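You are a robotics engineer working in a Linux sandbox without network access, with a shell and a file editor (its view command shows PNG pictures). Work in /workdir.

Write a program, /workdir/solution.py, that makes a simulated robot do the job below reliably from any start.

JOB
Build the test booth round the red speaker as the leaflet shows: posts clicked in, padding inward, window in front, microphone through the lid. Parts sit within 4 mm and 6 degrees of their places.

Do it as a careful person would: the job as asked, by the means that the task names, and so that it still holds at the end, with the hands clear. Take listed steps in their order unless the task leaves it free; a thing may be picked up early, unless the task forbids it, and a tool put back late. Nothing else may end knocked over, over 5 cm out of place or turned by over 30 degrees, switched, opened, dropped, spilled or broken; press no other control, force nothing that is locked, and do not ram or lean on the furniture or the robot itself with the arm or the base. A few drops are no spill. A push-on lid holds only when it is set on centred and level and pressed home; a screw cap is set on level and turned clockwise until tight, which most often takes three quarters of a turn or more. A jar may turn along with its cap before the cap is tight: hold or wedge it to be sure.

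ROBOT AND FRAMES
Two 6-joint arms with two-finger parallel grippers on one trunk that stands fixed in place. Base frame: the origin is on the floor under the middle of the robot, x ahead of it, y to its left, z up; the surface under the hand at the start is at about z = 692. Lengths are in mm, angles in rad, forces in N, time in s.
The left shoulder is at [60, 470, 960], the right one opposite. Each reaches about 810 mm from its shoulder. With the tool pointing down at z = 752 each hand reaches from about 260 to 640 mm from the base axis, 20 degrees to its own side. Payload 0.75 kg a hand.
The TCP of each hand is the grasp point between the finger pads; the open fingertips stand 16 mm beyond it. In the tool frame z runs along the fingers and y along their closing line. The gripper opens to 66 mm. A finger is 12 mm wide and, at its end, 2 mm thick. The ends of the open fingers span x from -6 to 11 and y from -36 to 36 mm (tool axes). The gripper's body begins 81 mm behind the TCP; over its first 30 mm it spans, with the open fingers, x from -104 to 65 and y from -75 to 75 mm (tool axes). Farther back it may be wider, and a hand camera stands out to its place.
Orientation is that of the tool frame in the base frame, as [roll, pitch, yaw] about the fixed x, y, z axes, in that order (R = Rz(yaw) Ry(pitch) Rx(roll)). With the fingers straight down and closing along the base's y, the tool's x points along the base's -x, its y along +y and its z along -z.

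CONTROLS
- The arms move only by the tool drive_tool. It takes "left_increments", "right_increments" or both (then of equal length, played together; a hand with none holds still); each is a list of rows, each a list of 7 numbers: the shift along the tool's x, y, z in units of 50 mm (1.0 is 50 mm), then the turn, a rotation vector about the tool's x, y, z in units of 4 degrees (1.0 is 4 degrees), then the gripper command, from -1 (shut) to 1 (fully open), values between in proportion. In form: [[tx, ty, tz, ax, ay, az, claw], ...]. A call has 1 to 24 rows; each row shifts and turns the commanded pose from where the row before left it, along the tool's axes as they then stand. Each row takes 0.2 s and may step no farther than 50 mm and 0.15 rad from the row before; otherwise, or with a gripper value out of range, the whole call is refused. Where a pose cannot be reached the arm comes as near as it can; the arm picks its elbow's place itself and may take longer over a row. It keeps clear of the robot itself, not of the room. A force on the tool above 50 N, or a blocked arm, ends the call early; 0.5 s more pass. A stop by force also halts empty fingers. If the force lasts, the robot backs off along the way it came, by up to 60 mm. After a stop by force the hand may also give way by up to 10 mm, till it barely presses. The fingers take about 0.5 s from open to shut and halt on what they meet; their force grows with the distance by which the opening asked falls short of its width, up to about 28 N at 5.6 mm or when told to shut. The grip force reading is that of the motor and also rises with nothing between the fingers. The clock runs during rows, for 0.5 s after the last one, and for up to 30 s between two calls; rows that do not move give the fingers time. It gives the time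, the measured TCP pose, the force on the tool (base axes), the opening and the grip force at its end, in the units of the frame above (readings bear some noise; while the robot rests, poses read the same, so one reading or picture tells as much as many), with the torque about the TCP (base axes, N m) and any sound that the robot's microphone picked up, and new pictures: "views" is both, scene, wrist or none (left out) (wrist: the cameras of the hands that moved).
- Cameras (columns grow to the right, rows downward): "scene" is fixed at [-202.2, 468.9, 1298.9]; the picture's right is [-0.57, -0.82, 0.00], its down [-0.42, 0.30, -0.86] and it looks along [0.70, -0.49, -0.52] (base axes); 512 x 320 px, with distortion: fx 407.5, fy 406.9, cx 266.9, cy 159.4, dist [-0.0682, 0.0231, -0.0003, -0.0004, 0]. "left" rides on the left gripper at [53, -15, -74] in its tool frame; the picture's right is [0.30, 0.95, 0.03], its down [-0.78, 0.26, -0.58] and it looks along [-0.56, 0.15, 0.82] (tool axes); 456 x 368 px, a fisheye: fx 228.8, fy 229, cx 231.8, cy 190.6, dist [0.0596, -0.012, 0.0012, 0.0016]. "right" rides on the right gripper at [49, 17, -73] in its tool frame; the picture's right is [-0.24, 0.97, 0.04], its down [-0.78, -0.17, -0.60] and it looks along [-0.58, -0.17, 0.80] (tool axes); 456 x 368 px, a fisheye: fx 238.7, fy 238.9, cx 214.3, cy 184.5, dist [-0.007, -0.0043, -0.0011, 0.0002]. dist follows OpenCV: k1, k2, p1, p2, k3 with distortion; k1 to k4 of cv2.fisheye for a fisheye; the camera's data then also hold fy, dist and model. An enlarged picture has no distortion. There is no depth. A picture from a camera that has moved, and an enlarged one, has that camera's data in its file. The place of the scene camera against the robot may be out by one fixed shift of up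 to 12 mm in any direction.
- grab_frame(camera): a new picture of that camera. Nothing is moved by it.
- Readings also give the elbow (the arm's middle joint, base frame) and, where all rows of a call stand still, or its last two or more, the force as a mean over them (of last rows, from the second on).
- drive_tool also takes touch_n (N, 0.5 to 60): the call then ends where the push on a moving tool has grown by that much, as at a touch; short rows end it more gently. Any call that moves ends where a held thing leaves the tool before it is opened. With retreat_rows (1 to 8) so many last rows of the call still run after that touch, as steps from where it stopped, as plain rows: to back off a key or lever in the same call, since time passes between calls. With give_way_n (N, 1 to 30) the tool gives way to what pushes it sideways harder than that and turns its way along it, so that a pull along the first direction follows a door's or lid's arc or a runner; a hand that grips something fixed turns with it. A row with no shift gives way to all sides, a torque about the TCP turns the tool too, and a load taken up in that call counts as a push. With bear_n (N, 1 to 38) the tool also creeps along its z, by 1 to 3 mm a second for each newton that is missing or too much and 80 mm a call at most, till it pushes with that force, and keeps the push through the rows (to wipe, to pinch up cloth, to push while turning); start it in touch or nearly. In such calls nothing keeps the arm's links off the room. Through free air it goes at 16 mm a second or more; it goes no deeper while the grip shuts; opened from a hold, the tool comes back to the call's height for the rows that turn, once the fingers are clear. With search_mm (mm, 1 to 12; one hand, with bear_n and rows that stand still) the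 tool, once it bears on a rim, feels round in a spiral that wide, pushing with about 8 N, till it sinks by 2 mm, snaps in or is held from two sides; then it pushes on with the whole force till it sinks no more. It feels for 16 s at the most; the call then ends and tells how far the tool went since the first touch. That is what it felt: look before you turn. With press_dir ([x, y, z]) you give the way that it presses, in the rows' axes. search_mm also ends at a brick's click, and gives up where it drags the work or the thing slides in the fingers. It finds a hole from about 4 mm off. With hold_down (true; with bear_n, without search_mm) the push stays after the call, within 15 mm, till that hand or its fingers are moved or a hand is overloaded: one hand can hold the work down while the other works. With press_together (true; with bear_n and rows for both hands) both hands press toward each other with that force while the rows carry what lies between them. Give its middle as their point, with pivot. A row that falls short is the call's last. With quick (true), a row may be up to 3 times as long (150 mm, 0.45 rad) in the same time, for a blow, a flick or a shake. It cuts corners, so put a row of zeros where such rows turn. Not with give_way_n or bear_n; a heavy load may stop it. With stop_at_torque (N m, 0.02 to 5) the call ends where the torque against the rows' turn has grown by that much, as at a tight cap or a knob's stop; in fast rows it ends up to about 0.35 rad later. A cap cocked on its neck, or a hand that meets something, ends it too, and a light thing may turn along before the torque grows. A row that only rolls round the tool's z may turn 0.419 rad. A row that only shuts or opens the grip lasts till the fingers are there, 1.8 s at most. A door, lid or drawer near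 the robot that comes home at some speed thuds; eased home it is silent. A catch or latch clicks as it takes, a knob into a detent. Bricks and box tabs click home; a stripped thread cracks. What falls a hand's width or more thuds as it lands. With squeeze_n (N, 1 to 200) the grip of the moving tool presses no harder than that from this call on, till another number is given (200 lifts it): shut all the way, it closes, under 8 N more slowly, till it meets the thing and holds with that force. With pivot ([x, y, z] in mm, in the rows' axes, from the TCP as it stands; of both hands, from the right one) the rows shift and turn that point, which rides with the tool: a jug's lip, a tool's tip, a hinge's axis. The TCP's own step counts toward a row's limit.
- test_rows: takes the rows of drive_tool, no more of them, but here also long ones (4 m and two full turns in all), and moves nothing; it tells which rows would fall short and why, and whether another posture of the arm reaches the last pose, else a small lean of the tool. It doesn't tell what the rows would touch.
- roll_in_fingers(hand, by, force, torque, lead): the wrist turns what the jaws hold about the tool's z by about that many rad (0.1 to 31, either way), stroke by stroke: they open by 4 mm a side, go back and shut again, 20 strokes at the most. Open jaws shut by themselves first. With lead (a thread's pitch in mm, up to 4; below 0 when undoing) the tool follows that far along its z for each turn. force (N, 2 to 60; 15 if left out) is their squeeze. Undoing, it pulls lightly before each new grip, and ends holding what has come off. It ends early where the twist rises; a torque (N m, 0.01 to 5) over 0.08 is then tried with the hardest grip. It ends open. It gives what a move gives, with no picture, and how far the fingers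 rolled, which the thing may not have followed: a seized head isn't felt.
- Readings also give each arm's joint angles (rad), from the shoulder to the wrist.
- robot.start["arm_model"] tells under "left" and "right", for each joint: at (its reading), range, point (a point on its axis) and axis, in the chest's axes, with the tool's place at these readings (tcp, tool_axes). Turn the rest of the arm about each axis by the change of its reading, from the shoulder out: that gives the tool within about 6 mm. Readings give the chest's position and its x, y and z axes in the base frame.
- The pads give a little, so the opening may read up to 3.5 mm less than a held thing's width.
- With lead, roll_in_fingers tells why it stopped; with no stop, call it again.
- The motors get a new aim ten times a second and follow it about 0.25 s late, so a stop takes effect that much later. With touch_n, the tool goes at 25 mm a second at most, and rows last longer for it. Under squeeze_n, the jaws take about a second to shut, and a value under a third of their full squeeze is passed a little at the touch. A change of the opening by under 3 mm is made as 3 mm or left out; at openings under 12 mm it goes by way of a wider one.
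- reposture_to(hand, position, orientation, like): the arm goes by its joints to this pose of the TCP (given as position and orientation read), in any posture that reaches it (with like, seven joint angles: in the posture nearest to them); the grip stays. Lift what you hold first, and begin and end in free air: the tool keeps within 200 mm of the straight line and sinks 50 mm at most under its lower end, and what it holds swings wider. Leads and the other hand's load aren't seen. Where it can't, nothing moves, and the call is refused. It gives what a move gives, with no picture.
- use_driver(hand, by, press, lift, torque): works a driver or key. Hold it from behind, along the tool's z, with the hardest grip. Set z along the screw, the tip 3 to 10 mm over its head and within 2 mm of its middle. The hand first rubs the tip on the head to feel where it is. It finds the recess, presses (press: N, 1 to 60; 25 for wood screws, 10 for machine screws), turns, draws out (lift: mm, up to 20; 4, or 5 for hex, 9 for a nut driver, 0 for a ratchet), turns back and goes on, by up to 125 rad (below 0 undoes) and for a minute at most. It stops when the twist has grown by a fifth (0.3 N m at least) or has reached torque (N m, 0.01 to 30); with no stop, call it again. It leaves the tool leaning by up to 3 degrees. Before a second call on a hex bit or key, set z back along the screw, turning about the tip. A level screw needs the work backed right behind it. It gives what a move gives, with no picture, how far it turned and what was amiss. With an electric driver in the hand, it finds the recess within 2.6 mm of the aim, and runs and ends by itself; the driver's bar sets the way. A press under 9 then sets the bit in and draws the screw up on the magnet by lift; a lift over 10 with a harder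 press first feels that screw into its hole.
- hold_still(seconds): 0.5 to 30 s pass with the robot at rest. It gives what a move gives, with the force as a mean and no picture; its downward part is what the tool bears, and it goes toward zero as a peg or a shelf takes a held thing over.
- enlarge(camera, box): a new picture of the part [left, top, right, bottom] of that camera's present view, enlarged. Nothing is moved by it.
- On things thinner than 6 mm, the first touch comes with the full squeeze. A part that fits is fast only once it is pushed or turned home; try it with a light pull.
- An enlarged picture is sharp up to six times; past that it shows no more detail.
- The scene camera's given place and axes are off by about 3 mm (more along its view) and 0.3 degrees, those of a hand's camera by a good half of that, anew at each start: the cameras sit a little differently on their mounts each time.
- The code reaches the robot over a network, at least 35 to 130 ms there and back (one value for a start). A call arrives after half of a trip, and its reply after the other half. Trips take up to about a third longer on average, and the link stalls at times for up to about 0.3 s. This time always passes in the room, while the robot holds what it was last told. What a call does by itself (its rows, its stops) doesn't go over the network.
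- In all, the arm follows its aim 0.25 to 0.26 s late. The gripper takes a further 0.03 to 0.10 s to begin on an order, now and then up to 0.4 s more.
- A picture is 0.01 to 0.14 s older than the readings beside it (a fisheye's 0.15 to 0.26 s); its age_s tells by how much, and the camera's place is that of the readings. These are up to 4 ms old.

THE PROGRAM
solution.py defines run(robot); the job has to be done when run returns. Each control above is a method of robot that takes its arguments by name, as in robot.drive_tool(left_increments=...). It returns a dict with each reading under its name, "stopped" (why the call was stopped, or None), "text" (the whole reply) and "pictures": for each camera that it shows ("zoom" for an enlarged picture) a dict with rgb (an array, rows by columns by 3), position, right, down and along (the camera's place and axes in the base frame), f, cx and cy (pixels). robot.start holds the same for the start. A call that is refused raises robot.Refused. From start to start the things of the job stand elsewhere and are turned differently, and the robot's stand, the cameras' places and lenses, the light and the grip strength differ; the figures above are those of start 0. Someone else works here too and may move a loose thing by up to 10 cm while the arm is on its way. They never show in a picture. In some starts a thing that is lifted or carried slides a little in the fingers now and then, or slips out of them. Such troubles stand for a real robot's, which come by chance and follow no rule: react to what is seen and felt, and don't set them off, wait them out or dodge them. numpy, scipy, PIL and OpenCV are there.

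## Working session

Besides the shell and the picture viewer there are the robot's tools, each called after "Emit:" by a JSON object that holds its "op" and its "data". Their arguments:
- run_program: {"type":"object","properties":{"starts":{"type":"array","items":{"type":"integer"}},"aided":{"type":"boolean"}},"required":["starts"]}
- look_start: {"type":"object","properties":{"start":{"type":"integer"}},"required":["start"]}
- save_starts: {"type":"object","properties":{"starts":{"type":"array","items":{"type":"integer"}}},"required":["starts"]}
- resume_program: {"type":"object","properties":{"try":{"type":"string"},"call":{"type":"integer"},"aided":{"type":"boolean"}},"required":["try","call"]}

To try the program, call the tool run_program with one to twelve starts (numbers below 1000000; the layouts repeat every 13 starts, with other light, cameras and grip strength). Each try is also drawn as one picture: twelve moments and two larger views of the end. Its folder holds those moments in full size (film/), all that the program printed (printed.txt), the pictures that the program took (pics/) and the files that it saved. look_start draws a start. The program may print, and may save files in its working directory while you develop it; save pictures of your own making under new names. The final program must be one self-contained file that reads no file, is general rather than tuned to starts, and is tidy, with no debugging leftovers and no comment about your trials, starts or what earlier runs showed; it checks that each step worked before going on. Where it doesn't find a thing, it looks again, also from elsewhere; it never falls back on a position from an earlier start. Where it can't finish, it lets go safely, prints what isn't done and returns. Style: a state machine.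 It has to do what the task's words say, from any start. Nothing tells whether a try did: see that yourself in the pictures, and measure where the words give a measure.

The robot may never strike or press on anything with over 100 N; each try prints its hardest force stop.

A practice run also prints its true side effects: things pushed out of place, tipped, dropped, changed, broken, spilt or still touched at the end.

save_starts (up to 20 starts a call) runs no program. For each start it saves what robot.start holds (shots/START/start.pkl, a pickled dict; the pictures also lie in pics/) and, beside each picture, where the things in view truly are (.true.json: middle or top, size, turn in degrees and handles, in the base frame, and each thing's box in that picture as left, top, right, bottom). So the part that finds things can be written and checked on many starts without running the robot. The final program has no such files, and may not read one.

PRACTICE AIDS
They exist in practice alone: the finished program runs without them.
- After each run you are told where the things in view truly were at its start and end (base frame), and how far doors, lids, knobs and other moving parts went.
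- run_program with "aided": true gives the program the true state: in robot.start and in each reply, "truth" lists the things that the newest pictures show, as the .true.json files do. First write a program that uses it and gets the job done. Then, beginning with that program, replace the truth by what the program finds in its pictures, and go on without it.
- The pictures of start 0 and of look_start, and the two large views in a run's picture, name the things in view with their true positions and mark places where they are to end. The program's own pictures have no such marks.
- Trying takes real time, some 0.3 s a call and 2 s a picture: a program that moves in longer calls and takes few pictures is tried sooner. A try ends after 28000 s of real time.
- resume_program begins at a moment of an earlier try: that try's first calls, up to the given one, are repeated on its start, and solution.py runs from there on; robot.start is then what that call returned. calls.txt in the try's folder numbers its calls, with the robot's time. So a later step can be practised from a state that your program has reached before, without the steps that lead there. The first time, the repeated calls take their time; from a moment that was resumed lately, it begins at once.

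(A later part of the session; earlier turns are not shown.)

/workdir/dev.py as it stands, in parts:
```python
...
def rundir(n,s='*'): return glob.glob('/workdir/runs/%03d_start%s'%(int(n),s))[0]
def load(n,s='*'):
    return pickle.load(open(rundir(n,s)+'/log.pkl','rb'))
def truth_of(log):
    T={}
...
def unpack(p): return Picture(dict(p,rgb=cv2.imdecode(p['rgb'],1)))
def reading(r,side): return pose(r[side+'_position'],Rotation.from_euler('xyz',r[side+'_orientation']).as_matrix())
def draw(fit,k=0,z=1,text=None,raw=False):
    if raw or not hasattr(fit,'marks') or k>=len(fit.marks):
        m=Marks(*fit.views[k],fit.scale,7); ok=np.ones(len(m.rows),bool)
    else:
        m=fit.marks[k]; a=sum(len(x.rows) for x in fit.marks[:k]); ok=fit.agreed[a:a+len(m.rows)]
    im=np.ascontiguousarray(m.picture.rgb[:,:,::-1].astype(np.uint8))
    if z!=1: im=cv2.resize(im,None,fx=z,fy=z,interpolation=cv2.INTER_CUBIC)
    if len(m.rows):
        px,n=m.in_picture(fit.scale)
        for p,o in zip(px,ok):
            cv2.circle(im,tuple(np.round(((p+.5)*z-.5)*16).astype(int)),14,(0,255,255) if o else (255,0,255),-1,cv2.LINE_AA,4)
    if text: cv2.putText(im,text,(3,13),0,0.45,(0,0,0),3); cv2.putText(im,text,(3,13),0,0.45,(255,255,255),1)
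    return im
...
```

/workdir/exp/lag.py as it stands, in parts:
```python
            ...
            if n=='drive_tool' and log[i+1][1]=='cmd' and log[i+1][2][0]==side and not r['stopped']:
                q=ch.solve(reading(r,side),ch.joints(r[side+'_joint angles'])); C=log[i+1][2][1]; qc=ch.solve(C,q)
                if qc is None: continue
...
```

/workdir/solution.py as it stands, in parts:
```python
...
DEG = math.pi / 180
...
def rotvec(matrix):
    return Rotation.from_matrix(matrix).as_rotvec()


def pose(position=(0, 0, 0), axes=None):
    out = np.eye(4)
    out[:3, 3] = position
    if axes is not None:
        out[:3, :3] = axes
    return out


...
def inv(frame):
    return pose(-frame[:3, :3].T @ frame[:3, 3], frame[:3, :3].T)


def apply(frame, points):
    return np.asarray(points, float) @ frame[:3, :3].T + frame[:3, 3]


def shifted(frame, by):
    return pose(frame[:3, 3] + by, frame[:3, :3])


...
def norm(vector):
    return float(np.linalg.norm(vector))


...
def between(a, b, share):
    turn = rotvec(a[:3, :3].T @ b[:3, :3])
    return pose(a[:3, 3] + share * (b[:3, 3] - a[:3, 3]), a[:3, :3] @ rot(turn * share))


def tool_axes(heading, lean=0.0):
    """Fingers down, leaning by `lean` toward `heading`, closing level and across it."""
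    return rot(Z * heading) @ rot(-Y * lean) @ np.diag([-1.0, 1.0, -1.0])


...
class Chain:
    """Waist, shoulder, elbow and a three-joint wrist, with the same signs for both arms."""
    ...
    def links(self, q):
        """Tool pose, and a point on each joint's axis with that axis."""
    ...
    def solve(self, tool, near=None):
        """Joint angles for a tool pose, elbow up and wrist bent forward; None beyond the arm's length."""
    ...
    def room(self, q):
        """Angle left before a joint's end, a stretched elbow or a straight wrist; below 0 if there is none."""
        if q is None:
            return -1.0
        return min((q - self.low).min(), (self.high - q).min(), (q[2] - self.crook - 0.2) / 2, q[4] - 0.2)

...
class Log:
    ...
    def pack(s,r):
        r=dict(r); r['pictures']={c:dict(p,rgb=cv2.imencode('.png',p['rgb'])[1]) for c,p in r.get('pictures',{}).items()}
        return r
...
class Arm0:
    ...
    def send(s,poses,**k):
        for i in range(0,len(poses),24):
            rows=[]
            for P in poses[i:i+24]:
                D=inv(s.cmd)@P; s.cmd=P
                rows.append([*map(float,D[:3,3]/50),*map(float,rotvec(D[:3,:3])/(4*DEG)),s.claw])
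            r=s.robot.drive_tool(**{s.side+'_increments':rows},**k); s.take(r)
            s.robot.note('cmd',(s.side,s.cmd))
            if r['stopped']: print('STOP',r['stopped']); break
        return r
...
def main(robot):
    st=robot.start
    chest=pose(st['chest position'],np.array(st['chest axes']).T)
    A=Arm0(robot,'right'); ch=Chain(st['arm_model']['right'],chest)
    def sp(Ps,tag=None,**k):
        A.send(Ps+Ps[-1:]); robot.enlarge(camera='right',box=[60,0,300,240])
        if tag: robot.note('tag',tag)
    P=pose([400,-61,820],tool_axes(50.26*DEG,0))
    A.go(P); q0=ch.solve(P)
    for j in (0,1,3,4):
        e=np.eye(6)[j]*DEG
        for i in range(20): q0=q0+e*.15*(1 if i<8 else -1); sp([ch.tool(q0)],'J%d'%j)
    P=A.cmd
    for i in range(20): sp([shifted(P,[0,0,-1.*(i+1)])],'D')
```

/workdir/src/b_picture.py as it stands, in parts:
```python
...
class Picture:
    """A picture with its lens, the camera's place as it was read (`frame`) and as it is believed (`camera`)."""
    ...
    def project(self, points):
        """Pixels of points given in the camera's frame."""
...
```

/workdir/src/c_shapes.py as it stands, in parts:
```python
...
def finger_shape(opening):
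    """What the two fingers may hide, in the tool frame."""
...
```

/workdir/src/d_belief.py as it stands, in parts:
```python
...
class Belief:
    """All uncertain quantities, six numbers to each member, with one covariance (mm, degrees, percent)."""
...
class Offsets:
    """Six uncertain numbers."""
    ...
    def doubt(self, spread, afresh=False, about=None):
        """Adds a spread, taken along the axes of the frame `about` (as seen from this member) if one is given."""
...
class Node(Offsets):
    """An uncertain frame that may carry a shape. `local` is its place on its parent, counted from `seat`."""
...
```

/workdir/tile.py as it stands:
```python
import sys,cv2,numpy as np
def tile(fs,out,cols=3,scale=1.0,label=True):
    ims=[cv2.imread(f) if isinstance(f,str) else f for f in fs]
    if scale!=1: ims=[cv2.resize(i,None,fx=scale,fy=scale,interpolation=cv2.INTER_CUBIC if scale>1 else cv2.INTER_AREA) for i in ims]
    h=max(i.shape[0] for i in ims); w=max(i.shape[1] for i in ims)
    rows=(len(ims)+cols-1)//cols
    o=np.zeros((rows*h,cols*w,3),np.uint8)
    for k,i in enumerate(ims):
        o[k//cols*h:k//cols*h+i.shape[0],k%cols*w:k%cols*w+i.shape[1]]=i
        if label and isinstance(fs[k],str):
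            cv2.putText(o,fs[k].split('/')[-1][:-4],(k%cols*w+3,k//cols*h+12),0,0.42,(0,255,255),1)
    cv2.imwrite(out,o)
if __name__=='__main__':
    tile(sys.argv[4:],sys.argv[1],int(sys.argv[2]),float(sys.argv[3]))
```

```bash
cd /workdir && cat > src/g_arm.py <<'EOF'


# ---------------------------------------------------------------- arms and cameras

OPEN = 66.0
STIFFNESS = np.array([43.0, 230.0, 200.0, 10.0, 35.0, 10.0]) * 1000     # N mm / rad
DRAG = np.array([0.25, 0.25, 0.2, 0.22, 0.2, 0.3]) * DEG                # lag from friction
LOADED_DRAG = np.array([0, 0.5, 0.4, 0, 0, 0]) * DEG                    # more of it per 500 mm of lever
SAG = np.array([0, 0.4, 0.6, 0, 0, 0]) * DEG                            # droop per 500 mm of lever


class Setback(Exception):
    """A step did not work out; the job looks at the scene again and goes on from there."""


class Hand(Node):
    """The true tool frame: it follows from the read joint angles and their hidden offsets."""

    def __init__(self, belief, chain):
        stand = Node(belief)
        stand.doubt((2.5, 2.5, 2.5, 0.15, 0.15, 0.15), about=pose((400, 0, 900)))
        super().__init__(belief, finger_shape(OPEN), stand, scaled=False)
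        self.offsets = Offsets(belief, (1.4, 0.5, 0.6, 3.3, 1.3, 2.4))
        self.chain, self.read = chain, np.zeros(6)

    @property
    def joints(self):
        return self.read + self.offsets.local * DEG

    def world(self):
        return self.parent.world() @ self.chain.tool(self.joints) @ self.local

    def motions(self):
        _, points, axes = self.chain.links(self.joints)
        return [(self.offsets, np.hstack([np.cross(points, axes), axes]) * DEG)] + super().motions()


class Camera:
    def __init__(self, robot, name, belief, arm=None):
        self.robot, self.name, self.arm = robot, name, arm
        self.lens = Picture(robot.start["pictures"][name])
        if arm is None:
            self.node = Node(belief, local=self.lens.frame, spread=(7, 7, 9, 0.35, 0.35, 0.35))
        else:
            self.on_tool = inv(arm.reading) @ self.lens.frame
            self.node = Node(belief, parent=arm.hand, local=self.on_tool, spread=(1.8, 1.8, 2.4, 0.18, 0.18, 0.18))

    def _picture(self, data):
        picture = Picture(data, self.node)
        if self.arm is not None:
            self.arm.note_pose(picture.frame @ inv(self.on_tool))
        return picture

    def whole(self):
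        return self._picture(self.robot.grab_frame(camera=self.name)["pictures"][self.name])

    def close_up(self, points, border=8):
        """An enlarged picture of the square that holds these points."""
        size = self.lens.size
        pixels = np.clip(self.lens.project(apply(inv(self.node.world()), points)), 0, size)
        low, high = pixels.min(0), pixels.max(0)
        half = np.clip((high - low).max() / 2 + border, size[0] / 12, size[1] / 2)
        middle = np.clip((low + high) / 2, half, size - half)
        box = [float(v) for v in (*(middle - half), *(middle + half))]
        return self._picture(self.robot.enlarge(camera=self.name, box=box)["pictures"]["zoom"])


class Arm:
    """Drives one arm along joint paths, aiming ahead by the lag that friction and weight cause."""

    def __init__(self, robot, side, belief):
        start = robot.start
        self.robot, self.side, self.other = robot, side, None
        self.chain = Chain(start["arm_model"][side], pose(start["chest position"], np.array(start["chest axes"]).T))
        self.hand = Hand(belief, self.chain)
        self.opening = self.width = OPEN
        self.note(start)
        self.camera = Camera(robot, side, belief, self)
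        self.aim, self.goal = self.reading, self.hand.read
        self.way, self.trim = np.zeros(6), np.zeros(6)

    def note(self, reply):
        def value(name):
            return np.array(reply[f"{self.side}_{name}"], float)

        self.reading = pose(value("position"), Rotation.from_euler("xyz", value("orientation")).as_matrix())
        self.force, before = value("force"), self.hand.read
        self.hand.read = self.chain.joints(value("joint angles"))
        self.note_pose(self.reading)
        if abs(value("width") - self.width) > 0.8:
            self.hand.shape = finger_shape(float(value("width")))
        self.width = float(value("width"))
        moved = np.abs(self.hand.read - before).max()
        if moved > 0.25:
            self.hand.put(self.hand.parent, np.eye(4), (0.35, 0.35, 0.35, 0.1, 0.1, 0.1))
        elif moved > 0.004:
            self.hand.doubt(np.array([1, 1, 1, 0.3, 0.3, 0.3]) * (0.1 + moved))

    def note_pose(self, reading):
        joints = self.chain.solve(reading, self.hand.read)
        if joints is not None:
            self.hand.read = joints

    def joints_for(self, tool, near=None):
        return self.chain.solve(inv(self.hand.parent.world()) @ tool, near)

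    def tool_at(self, joints):
        return self.hand.parent.world() @ self.chain.tool(joints)

    def _lag(self, joints, push):
        tool, points, axes = self.chain.links(joints)
        lever = -np.cross(axes, tool[:3, 3] - 120 * tool[:3, 2] - points)[:, 2] / 500
        pressing = np.cross(axes, tool[:3, 3] - points) @ push / STIFFNESS
        return self.trim + self.way * (DRAG + LOADED_DRAG * np.abs(lever)) - SAG * lever + pressing

    def _rows_to(self, target):
        start, step = self.aim, inv(self.aim) @ target
        count = max(1, math.ceil(max(norm(step[:3, 3]) / 48, norm(rotvec(step[:3, :3])) / 0.145)))
        rows = []
        for k in range(count):
            there = between(start, target, (k + 1) / count)
            step, self.aim = inv(self.aim) @ there, there
            rows.append(np.round([*step[:3, 3] / 50, *rotvec(step[:3, :3]) / (4 * DEG), self._claw()], 6).tolist())
        return rows

    def _claw(self):
        return 2 * self.opening / OPEN - 1

    def _still(self, count=1):
        return [[0, 0, 0, 0, 0, 0, self._claw()]] * count

    def _heard(self, reply):
        self.note(reply)
        self.other.note(reply)
        return reply["stopped"]

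    def _drive(self, rows, **options):
        for k in range(0, len(rows), 24):
            stopped = self._heard(self.robot.drive_tool(**{self.side + "_increments": rows[k:k + 24]}, **options))
            if stopped:
                self.aim, self.goal = self.reading, self.hand.read
                raise Setback(f"the {self.side} arm was stopped: {stopped}")

    def follow(self, path, pushes=None, learn=True):
        """Goes through these joint angles, a row to each, pressing with these forces (N, base axes)."""
        rows = []
        for k, joints in enumerate(path):
            goal = joints - self.hand.offsets.local * DEG
            self.way, self.goal = np.clip(self.way + (goal - self.goal) / (0.1 * DEG), -1, 1), goal
            rows += self._rows_to(self.chain.tool(goal + self._lag(goal, np.zeros(3) if pushes is None else pushes[k])))
        self._drive(rows + self._still())
        self.miss = self.goal - self.hand.read
        if learn:
            self.trim = self.trim + learn * self.miss

    def reset_aim(self):
        """Makes the commanded pose known again by sending the arm to where it stands."""
        axes = Rotation.from_matrix(self.reading[:3, :3]).as_euler("xyz")
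        self.aim, self.goal = self.reading, self.hand.read
        self._heard(self.robot.reposture_to(hand=self.side, position=self.aim[:3, 3].tolist(), orientation=axes.tolist(),
                                            like=np.insert(self.goal * self.chain.signs, 2, 0).tolist()))

    def grip(self, opening, **options):
        self.opening = float(np.clip(opening, 0, OPEN))
        self._drive(self._still(2), **options)


def joint_line(chain, start, end, stride=36.0):
    """Joint angles from start to end, about `stride` mm of the tool apart, easing in and out."""
    points = np.array([chain.tool(start + share * (end - start))[:3, 3] for share in np.linspace(0, 1, 5)])
    length = np.linalg.norm(np.diff(points, axis=0), axis=1).sum()
    count = 1 + math.ceil(max(length / stride, np.abs(end - start).max() / (0.003 * stride)))
    speeds = np.minimum(np.minimum(np.arange(count), np.arange(count)[::-1]) + 0.7, 2)
    return [start + share * (end - start) for share in np.cumsum(speeds) / speeds.sum()]
EOF
cat > build.py <<'EOF'
import sys,glob
src=''.join(open(f).read().rstrip('\n')+'\n' for f in sorted(glob.glob('/workdir/src/[a-z]_*.py')))
for f in sys.argv[1:]: src+='\n\n'+open(f).read()
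open('/workdir/solution.py','w').write(src); compile(src,'s','exec'); print(len(src.splitlines()),'lines')
EOF
cat > exp/lib1.py <<'EOF'
import pickle, time
np.set_printoptions(precision=2,suppress=True,linewidth=170)
class Log:
    def __init__(s,robot):
        s.r=robot; s.start=robot.start; s.Refused=robot.Refused; s.f=open('log.pkl','wb'); s.truth={}; s.put(('start',{},s.pack(robot.start))); s.n=0
    def put(s,x): pickle.dump(x,s.f); s.f.flush()
    def pack(s,r):
        r=dict(r); r['pictures']={c:dict(p,rgb=cv2.imencode('.png',p['rgb'])[1]) for c,p in r.get('pictures',{}).items()}
        if 'truth' in r: s.last_truth=r['truth']
        return r
    def __getattr__(s,n):
        f=getattr(s.r,n)
        def g(**k):
            r=f(**k); s.n+=1; s.put((n,k,s.pack(r))); return r
        return g
    def note(s,name,v): s.put(('note',name,v))
def things(T,name): return [t for t in T if t['name']==name]
def run(robot): main(Log(robot))
EOF
cat > exp/e7.py <<'EOF'
def main(robot):
    B=Belief(); L,R=Arm(robot,'left',B),Arm(robot,'right',B); L.other,R.other=R,L
    rng=np.random.default_rng(1)
    def go(A,q,tag,stride=36):
        q0=A.goal; A.follow(joint_line(A.chain,A.goal,np.array(q,float),stride),learn=0); robot.note(tag,dict(side=A.side,q0=q0,goal=A.goal,aim=A.aim,q=A.hand.read,way=A.way))
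    for A,s in ((L,1),(R,-1)):
        t=time.time(); A.reset_aim(); print(A.side,'reset',(A.goal-A.hand.read)/DEG,time.time()-t)
        go(A,[s*.3,-.5,2,0,1.6,0],'park'); print(A.miss/DEG)
    # hand pictures
    TL=pose([330,130,1050],tool_axes(-90*DEG,35*DEG)); go(L,L.joints_for(TL),'x')
    for i,(hd,op) in enumerate(((90,66),(0,66),(0,5),(45,20))):
        T=pose([330,-150,960],tool_axes(hd*DEG,0)); go(R,R.joints_for(T),'x'); R.grip(op)
        for j,(c,h) in enumerate((((0,0,-110),130),((0,0,-35),55))):
            p=L.camera.close_up(apply(T,c)+np.array([[h,0,h],[-h,0,-h]])); cv2.imwrite('hand%d%d.png'%(i,j),p.rgb[:,:,::-1]); robot.note('hand',(R.reading,op))
    go(L,[.3,-.5,2,0,1.6,0],'park')
    A=R; home=A.joints_for(pose([400,-200,1020],tool_axes(40*DEG,15*DEG)))
    for k in range(60):
        while True:
            q=A.joints_for(pose([rng.uniform(280,500),rng.uniform(-500,100),rng.uniform(980,1080)],tool_axes(rng.uniform(-40,120)*DEG,rng.uniform(0,45)*DEG)))
            if A.chain.room(q)>0.02: break
        go(A,q,'rand')
        go(A,A.joints_for(shifted(A.tool_at(q),[0,0,-25])),'down',5)
        if k%6==0:
            go(A,home+5*DEG,'x'); go(A,home,'home'); print(k,A.miss/DEG)
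    A.reset_aim()
    for k in range(3): go(A,home+5*DEG,'x'); go(A,home,'home'); print(k,A.miss/DEG)
EOF
python3 build.py exp/lib1.py exp/e7.py
python3 - <<'EOF'
s=open('/workdir/dev.py').read()
s=s[:s.index('def draw(')]
s=s.replace('''    return pickle.load(open(rundir(n,s)+'/log.pkl','rb'))
''','''    f=open(rundir(n,s)+'/log.pkl','rb'); out=[]
    try:
        while True: out.append(pickle.load(f))
    except (EOFError,pickle.UnpicklingError): pass
    return out[0] if isinstance(out[0],list) else out
''')
open('/workdir/dev.py','w').write(s)
EOF
```

```text
934 lines
```

Emit:
{"op": "run_program", "data": {"starts": [2,3], "aided": true}}

```text
start 2: the program ran to its end; ended at 455 s after 175 calls; force stops 0; side effects: none; picture: runs/009_start2/film.png
truly, at the start (base frame, mm): booth base middle [494.0, -63.0, 717.0], turned 12.0 degrees; sample block middle [438.0, -337.0, 719.0], turned -71.0 degrees; red speaker middle [428.0, -237.0, 735.0], turned 76.0 degrees; clear window middle [376.0, 260.0, 756.0], turned 97.0 degrees; padded wall middle [429.0, 267.0, 756.0], turned -83.0 degrees; padded wall middle [490.0, 274.0, 756.0], turned -83.0 degrees; padded wall middle [550.0, 282.0, 756.0], turned -83.0 degrees; booth lid middle [585.0, -298.0, 729.0], turned 104.0 degrees; measuring microphone middle [442.0, -414.0, 758.0], turned 76.0 degrees; corner post middle [390.0, 145.0, 772.0], turned 97.0 degrees; corner post middle [451.0, 153.0, 772.0], turned -180.0 degrees; corner post middle [511.0, 160.0, 772.0], turned 98.0 degrees; corner post middle [572.0, 168.0, 772.0], turned 97.0 degrees; wall rack middle [473.0, 226.0, 717.0], turned -83.0 degrees; lid board middle [530.0, -302.0, 722.0], turned -78.0 degrees
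truly, at the end (base frame, mm): booth base middle [494.0, -63.0, 717.0], turned 12.0 degrees; sample block middle [438.0, -337.0, 719.0], turned -71.0 degrees; red speaker middle [428.0, -237.0, 735.0], turned 76.0 degrees; clear window middle [376.0, 260.0, 756.0], turned 97.0 degrees; padded wall middle [429.0, 267.0, 756.0], turned -83.0 degrees; padded wall middle [490.0, 274.0, 756.0], turned -83.0 degrees; padded wall middle [550.0, 282.0, 756.0], turned -83.0 degrees; booth lid middle [585.0, -298.0, 729.0], turned 104.0 degrees; measuring microphone middle [442.0, -414.0, 758.0], turned 76.0 degrees; corner post middle [390.0, 145.0, 772.0], turned 97.0 degrees; corner post middle [451.0, 153.0, 772.0], turned -180.0 degrees; corner post middle [511.0, 160.0, 772.0], turned 98.0 degrees; corner post middle [572.0, 168.0, 772.0], turned 97.0 degrees; lid board middle [530.0, -302.0, 722.0], turned -78.0 degrees
left reset [ 0.03 -0.22 -0.1  -0.04 -0.04  0.04] 0.4100322723388672
[ 0.04 -0.24 -0.02 -0.09 -0.12 -0.05]
right reset [-0.01 -0.4  -0.1   0.05 -0.06 -0.02] 0.3503549098968506
[-0.57 -0.04 -0.37  0.23  0.09 -0.6 ]
[ WARN:0@10.146] global loadsave.cpp:1063 imwrite_ Unsupported depth image for selected encoder is fallbacked to CV_8U.
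0 [-0.21 -0.68  0.18  0.2  -0.29 -0.36]
6 [-0.14 -0.75 -0.02  0.3   0.16 -0.33]
12 [-0.09 -0.85  0.48  0.17 -0.35 -0.23]
18 [-0.04 -0.75  0.18  0.19 -0.33 -0.31]
24 [-0.04 -0.36 -0.18  0.18 -0.07 -0.3 ]
30 [ 0.29 -0.35 -0.27 -0.13 -0.12  0.25]
36 [ 0.16 -0.14 -0.32 -0.09 -0.1   0.28]
42 [ 0.16 -0.17 -0.37  0.09  0.15  0.04]
48 [-0.06 -0.03 -0.39  0.19 -0.14 -0.32]
54 [-0.08 -0.25  0.02  0.16 -0.27 -0.22]
0 [-0.46 -0.44 -0.32  0.39  0.14 -0.68]
1 [-0.07 -0.67  0.02  0.1  -0.02  0.03]
2 [-0.3  -0.41 -0.33  0.22  0.13 -0.46]

start 3: the program ran to its end; ended at 468 s after 175 calls; force stops 0; side effects: none; picture: runs/009_start3/film.png
truly, at the start (base frame, mm): booth base middle [515.0, 8.0, 706.0], turned 81.0 degrees; sample block middle [380.0, -240.0, 709.0], turned 95.0 degrees; red speaker middle [389.0, -154.0, 724.0], turned 27.0 degrees; clear window middle [363.0, 267.0, 744.0], turned 106.0 degrees; padded wall middle [413.0, 282.0, 744.0], turned -74.0 degrees; padded wall middle [469.0, 298.0, 744.0], turned -74.0 degrees; padded wall middle [526.0, 315.0, 744.0], turned -74.0 degrees; booth lid middle [500.0, -266.0, 718.0], turned 78.0 degrees; measuring microphone middle [350.0, -341.0, 746.0], turned 133.0 degrees; corner post middle [394.0, 160.0, 759.0], turned 106.0 degrees; corner post middle [451.0, 177.0, 759.0], turned -80.0 degrees; corner post middle [507.0, 193.0, 759.0], turned -79.0 degrees; corner post middle [563.0, 210.0, 759.0], turned -167.0 degrees; wall rack middle [461.0, 249.0, 707.0], turned -74.0 degrees; lid board middle [456.0, -252.0, 711.0], turned -96.0 degrees; test booth leaflet middle [731.0, -52.0, 815.0], turned -87.0 degrees
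truly, at the end (base frame, mm): booth base middle [515.0, 8.0, 706.0], turned 81.0 degrees; sample block middle [380.0, -240.0, 709.0], turned 95.0 degrees; red speaker middle [389.0, -154.0, 724.0], turned 27.0 degrees; clear window middle [363.0, 267.0, 744.0], turned 106.0 degrees; padded wall middle [413.0, 282.0, 744.0], turned -74.0 degrees; padded wall middle [469.0, 298.0, 744.0], turned -74.0 degrees; padded wall middle [526.0, 315.0, 744.0], turned -74.0 degrees; booth lid middle [500.0, -266.0, 718.0], turned 78.0 degrees; measuring microphone middle [350.0, -341.0, 746.0], turned 133.0 degrees; corner post middle [394.0, 160.0, 759.0], turned 106.0 degrees; corner post middle [451.0, 177.0, 759.0], turned -80.0 degrees; corner post middle [507.0, 193.0, 759.0], turned -79.0 degrees; corner post middle [563.0, 210.0, 759.0], turned -167.0 degrees; lid board middle [456.0, -252.0, 711.0], turned -96.0 degrees; test booth leaflet middle [731.0, -52.0, 815.0], turned -87.0 degrees
left reset [-0.   -0.24 -0.22 -0.09  0.1   0.01] 0.41922497749328613
[ 0.39  0.4  -0.59 -0.03 -0.07  0.07]
right reset [-0.   -0.51 -0.2   0.03  0.11  0.01] 0.41942501068115234
[ 0.17  0.16  0.06  0.03 -0.19  0.13]
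[ WARN:0@11.180] global loadsave.cpp:1063 imwrite_ Unsupported depth image for selected encoder is fallbacked to CV_8U.
0 [ 0.03 -0.35 -0.34 -0.03 -0.1   0.07]
6 [ 0.18 -0.34 -0.4   0.08  0.12  0.12]
12 [ 0.2  -0.32 -0.68  0.04  0.49  0.27]
18 [ 0.06 -0.16 -0.64  0.36  0.14  0.11]
24 [ 0.04 -0.32 -0.26  0.24 -0.04 -0.08]
30 [ 0.39 -0.38 -0.2   0.03 -0.21  0.34]
36 [-0.18 -0.18 -0.28  0.39 -0.03 -0.24]
42 [ 0.08 -0.28 -0.63  0.12  0.3  -0.05]
48 [-0.03 -0.42  0.03  0.35  0.01 -0.08]
54 [-0.02 -0.35 -0.29  0.35  0.03 -0.07]
0 [ 0.24 -0.66  0.17  0.15  0.16  0.26]
1 [ 0.11 -0.57 -0.15  0.25 -0.18 -0.07]
2 [ 0.09 -0.48 -0.04  0.09 -0.2   0.08]
```

```bash
cd /workdir && cat > exp/lag2.py <<'EOF'
import sys; sys.path.insert(0,'/workdir')
from dev import *
for st in (2,3):
    log=load(9,st); s0=log[0][2]; ch=Chain(s0['arm_model']['right'],pose(s0['chest position'],np.array(s0['chest axes']).T))
    N=[(k,r) for n,k,r in log if n=='note' and k in('rand','down')]
    R=[]
    for k,r in N:
        q=r['q']; qc=ch.solve(r['aim'],q); T,P,A=ch.links(q); g=-np.cross(A,T[:3,3]-T[:3,2]*120-P)[:,2]/500
        R.append(((qc-q)/DEG,(r['goal']-r['q0'])/DEG,g,k=='down',np.hstack([np.cross(A,T[:3,3]-P)*DEG,A]).T))
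    d,v,g,dn,J=map(np.array,zip(*R)); res=np.zeros_like(d)
    for j in range(6):
        m=np.abs(v[:,j])>1
        A=np.c_[np.sign(v[:,j]),g[:,j],np.sign(v[:,j])*np.abs(g[:,j])]; x=np.linalg.solve(A[m].T@A[m]+.05*np.eye(3),A[m].T@d[m,j]); res[:,j]=d[:,j]-A@x
        print(st,j,x,res[m,j].std().round(2),g[:,j].min().round(2),g[:,j].max().round(2))
    c=np.einsum('nij,nj->ni',J,res)
    print('cart sd',c[~dn].std(0))
    e=np.array([np.r_[r['aim'][:3,3]-ch.tool(r['q'])[:3,3]] for k,r in N]); 
    print((d[1::2]-d[::2])[:12]); print(v[1::2][:12])
EOF
python3 exp/lag2.py; rm -f v/a.png; python3 tile.py v/a.png 4 1 runs/009_start2/hand?0.png runs/009_start2/hand?1.png
```

```text
2 0 [0.34 0.   0.  ] 0.17 0.0 0.0
2 1 [ 0.23 -0.86  0.29] 0.28 0.45 1.13
2 2 [ 0.17 -0.85  0.4 ] 0.3 0.49 0.67
2 3 [ 0.12 -2.12  1.03] 0.18 -0.1 0.1
2 4 [ 0.14 -2.11  0.34] 0.23 -0.06 0.08
2 5 [0.34 0.   0.  ] 0.23 -0.0 0.0
cart sd [0.91 1.04 1.26 0.15 0.2  0.14]
[[ 0.09  0.36  0.28 -0.02  0.53  0.14]
 [ 0.09  0.86 -0.32  0.24  0.27 -0.34]
 [ 0.16 -0.15  1.17 -0.34 -0.26 -0.27]
 [-0.04  1.03  0.26  0.1  -0.24 -0.17]
 [ 0.24  0.94  0.04 -0.12 -0.38 -0.  ]
 [-0.21 -0.14  0.96  0.08 -0.3  -0.41]
 [-0.02 -0.68 -0.7   0.27  0.38 -0.47]
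 [-0.02  1.12  0.17  0.14 -0.13  0.27]
 [-0.28 -1.4   0.8   0.46  0.08 -0.17]
 [ 0.3   0.53  0.24 -0.24 -0.06  0.31]
 [-0.33  0.64  0.92 -0.24 -0.11 -0.99]
 [-0.24  0.6   1.01  0.11 -0.18  0.02]]
[[-0.    0.49  4.05  0.21 -4.45 -0.91]
 [-0.    1.    3.91 -0.15 -4.9   0.38]
 [-0.    1.03  3.31 -0.36 -3.38 -2.75]
 [-0.    1.54  2.82 -1.78 -2.98  3.65]
 [ 0.    0.89  3.87  0.32 -4.21 -2.25]
 [-0.    0.39  4.26  0.02 -4.64 -0.13]
 [ 0.   -0.86  6.34 -0.64 -4.57  3.1 ]
 [ 0.    0.81  3.81 -0.96 -3.69  2.94]
 [ 0.   -0.78  6.08  0.21 -5.14 -1.31]
 [-0.    1.22  3.72  0.13 -3.99 -2.92]
 [ 0.    1.47  3.56  0.49 -3.64 -3.5 ]
 [ 0.    0.47  4.36 -0.57 -4.72  1.15]]
3 0 [0.21 0.   0.  ] 0.17 0.0 0.0
3 1 [-0.02 -0.86  0.67] 0.19 0.45 1.12
3 2 [ 0.21 -1.02  0.46] 0.25 0.49 0.67
3 3 [ 0.13 -2.23  0.8 ] 0.18 -0.1 0.1
3 4 [ 0.1  -1.7   0.23] 0.24 -0.06 0.08
3 5 [ 0.24 -0.   -0.  ] 0.25 -0.0 0.0
cart sd [0.86 0.71 1.39 0.17 0.16 0.13]
[[ 0.08 -0.05  0.99 -0.15 -0.05  0.22]
 [ 0.25  0.8  -0.04  0.05 -0.07 -0.2 ]
 [ 0.04  0.29  0.64 -0.22 -0.03  0.01]
 [-0.07  1.39 -0.24  0.09  0.39 -0.23]
 [ 0.05  1.05 -0.08 -0.06  0.03  0.13]
 [-0.05 -0.15  1.12  0.14 -0.41 -0.6 ]
 [ 0.02 -1.71  1.27 -0.27 -0.39  0.36]
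 [ 0.02  1.26 -0.34  0.1   0.13 -0.32]
 [ 0.05 -1.49  0.98 -0.19 -0.2   0.17]
 [ 0.05  0.96 -0.03 -0.18 -0.33 -0.12]
 [-0.23  0.69  0.51 -0.01  0.51 -0.1 ]
 [-0.09  0.88  0.66 -0.41  0.27  0.39]]
[[-0.    0.49  4.06  0.21 -4.46 -0.91]
 [-0.    1.    3.91 -0.15 -4.9   0.38]
 [ 0.    1.03  3.31 -0.36 -3.38 -2.75]
 [ 0.    1.54  2.82 -1.77 -2.98  3.65]
 [ 0.    0.89  3.87  0.32 -4.21 -2.25]
 [-0.    0.38  4.26  0.02 -4.64 -0.13]
 [ 0.   -0.87  6.35 -0.64 -4.57  3.1 ]
 [ 0.    0.81  3.81 -0.96 -3.69  2.94]
 [ 0.   -0.79  6.09  0.2  -5.14 -1.31]
 [-0.    1.22  3.73  0.13 -3.99 -2.92]
 [ 0.    1.46  3.56  0.49 -3.64 -3.5 ]
 [ 0.    0.47  4.36 -0.57 -4.72  1.15]]
```

View /workdir/v/a.png

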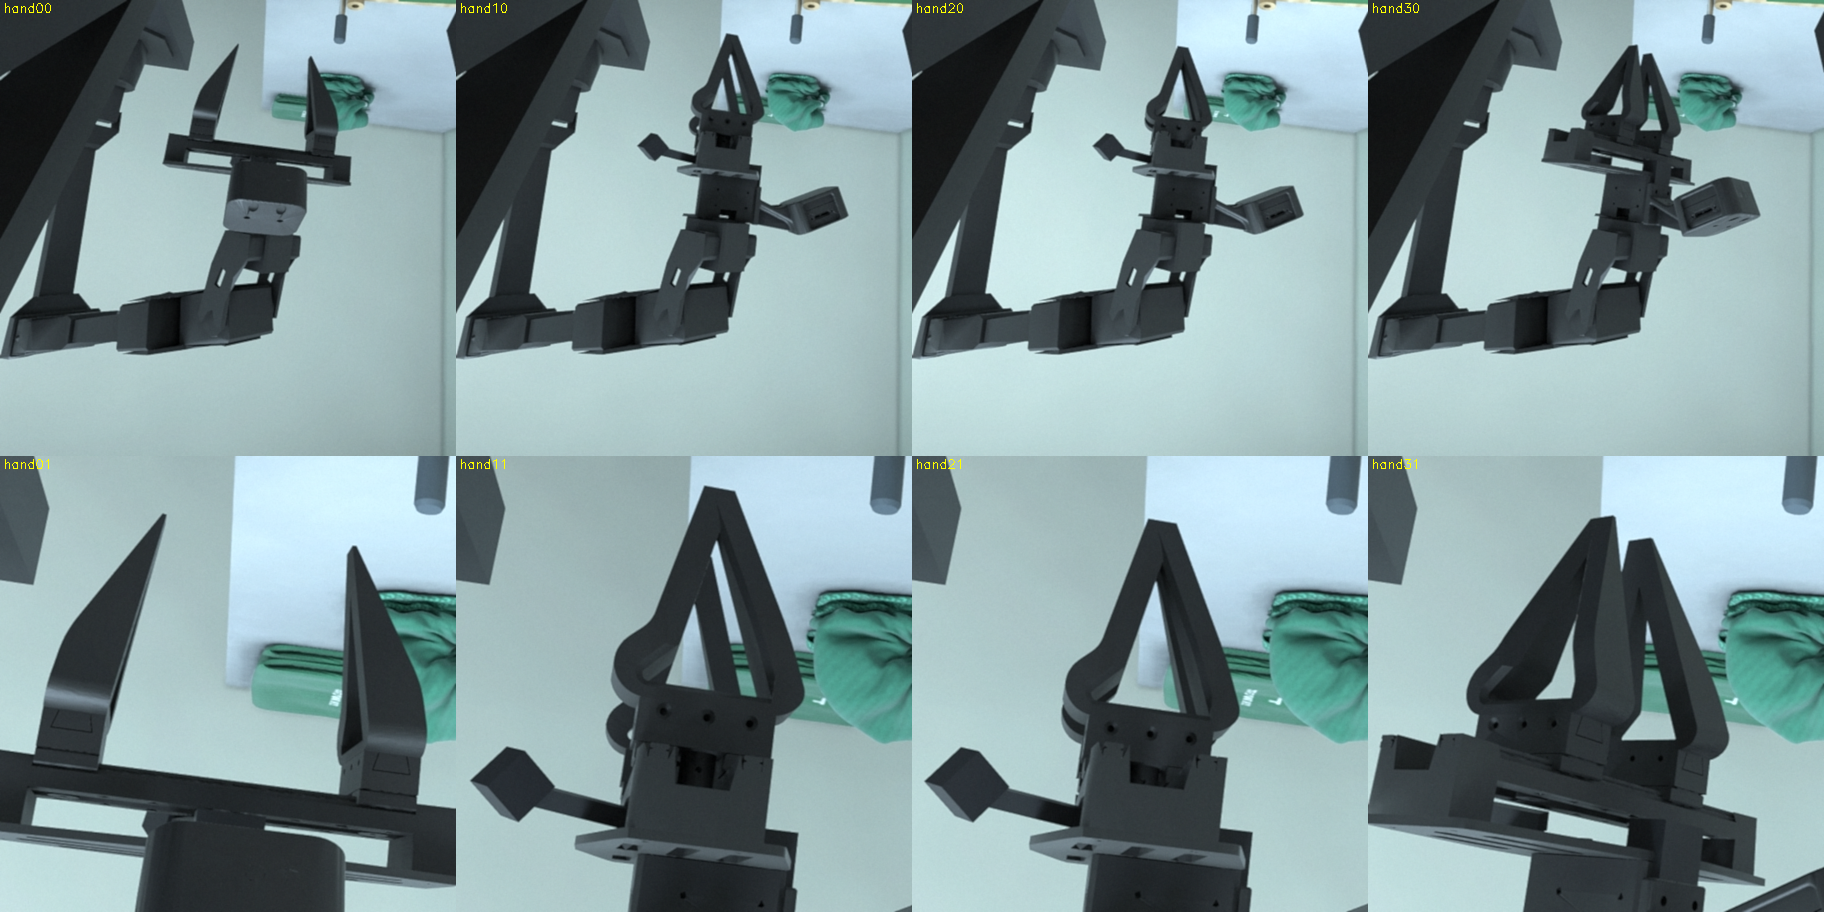

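```bash
cd /workdir && rm -f v/a.png && python3 - <<'EOF'
import sys; sys.path.insert(0,'/workdir')
from dev import *
import glob
print(sorted(os.path.basename(f) for f in glob.glob('runs/005_start12/*.png')))
print(sorted(os.path.basename(f) for f in glob.glob('runs/003_start0/*.png')))
print(sorted(os.path.basename(f) for f in glob.glob('runs/004_start0/*.png')))
EOF
python3 tile.py v/a.png 2 1.6 runs/002_start6/leaf[1-4].png
```

```text
['film.png']
['film.png']
['block.png', 'film.png', 'hole.png', 'hole2.png', 'lb7.png', 'lb8.png', 'lb9.png', 'lid.png', 'microphone.png', 'postside.png', 'posttop.png', 'posttop2.png', 'rack.png', 'rb0.png', 'rb1.png', 'rb2.png', 'rb3.png', 'rb4.png', 'rb5.png', 'rb6.png', 'speaker.png', 'wall1.png', 'wall2.png', 'wall3.png']
```

View /workdir/v/a.png

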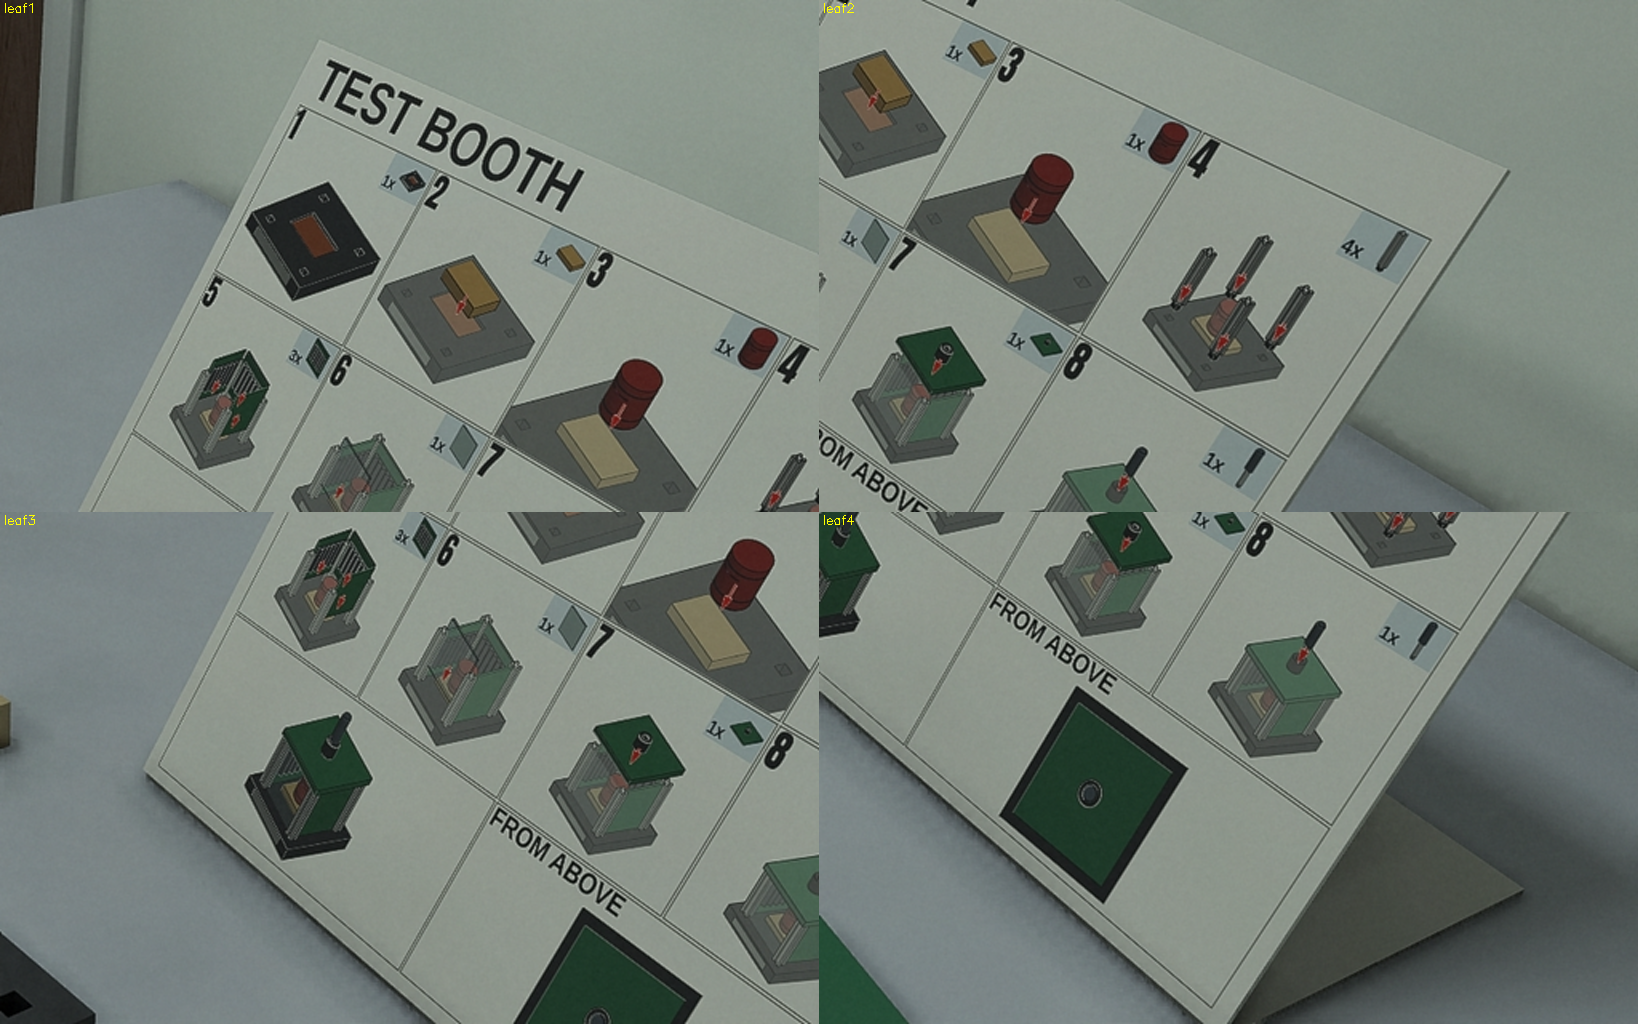

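```bash
cd /workdir && rm -f v/a.png && cd runs/004_start0 && python3 ../../tile.py ../../v/a.png 4 1 wall1.png wall2.png wall3.png rack.png speaker.png microphone.png lid.png hole.png
```

```text
(no output)
```

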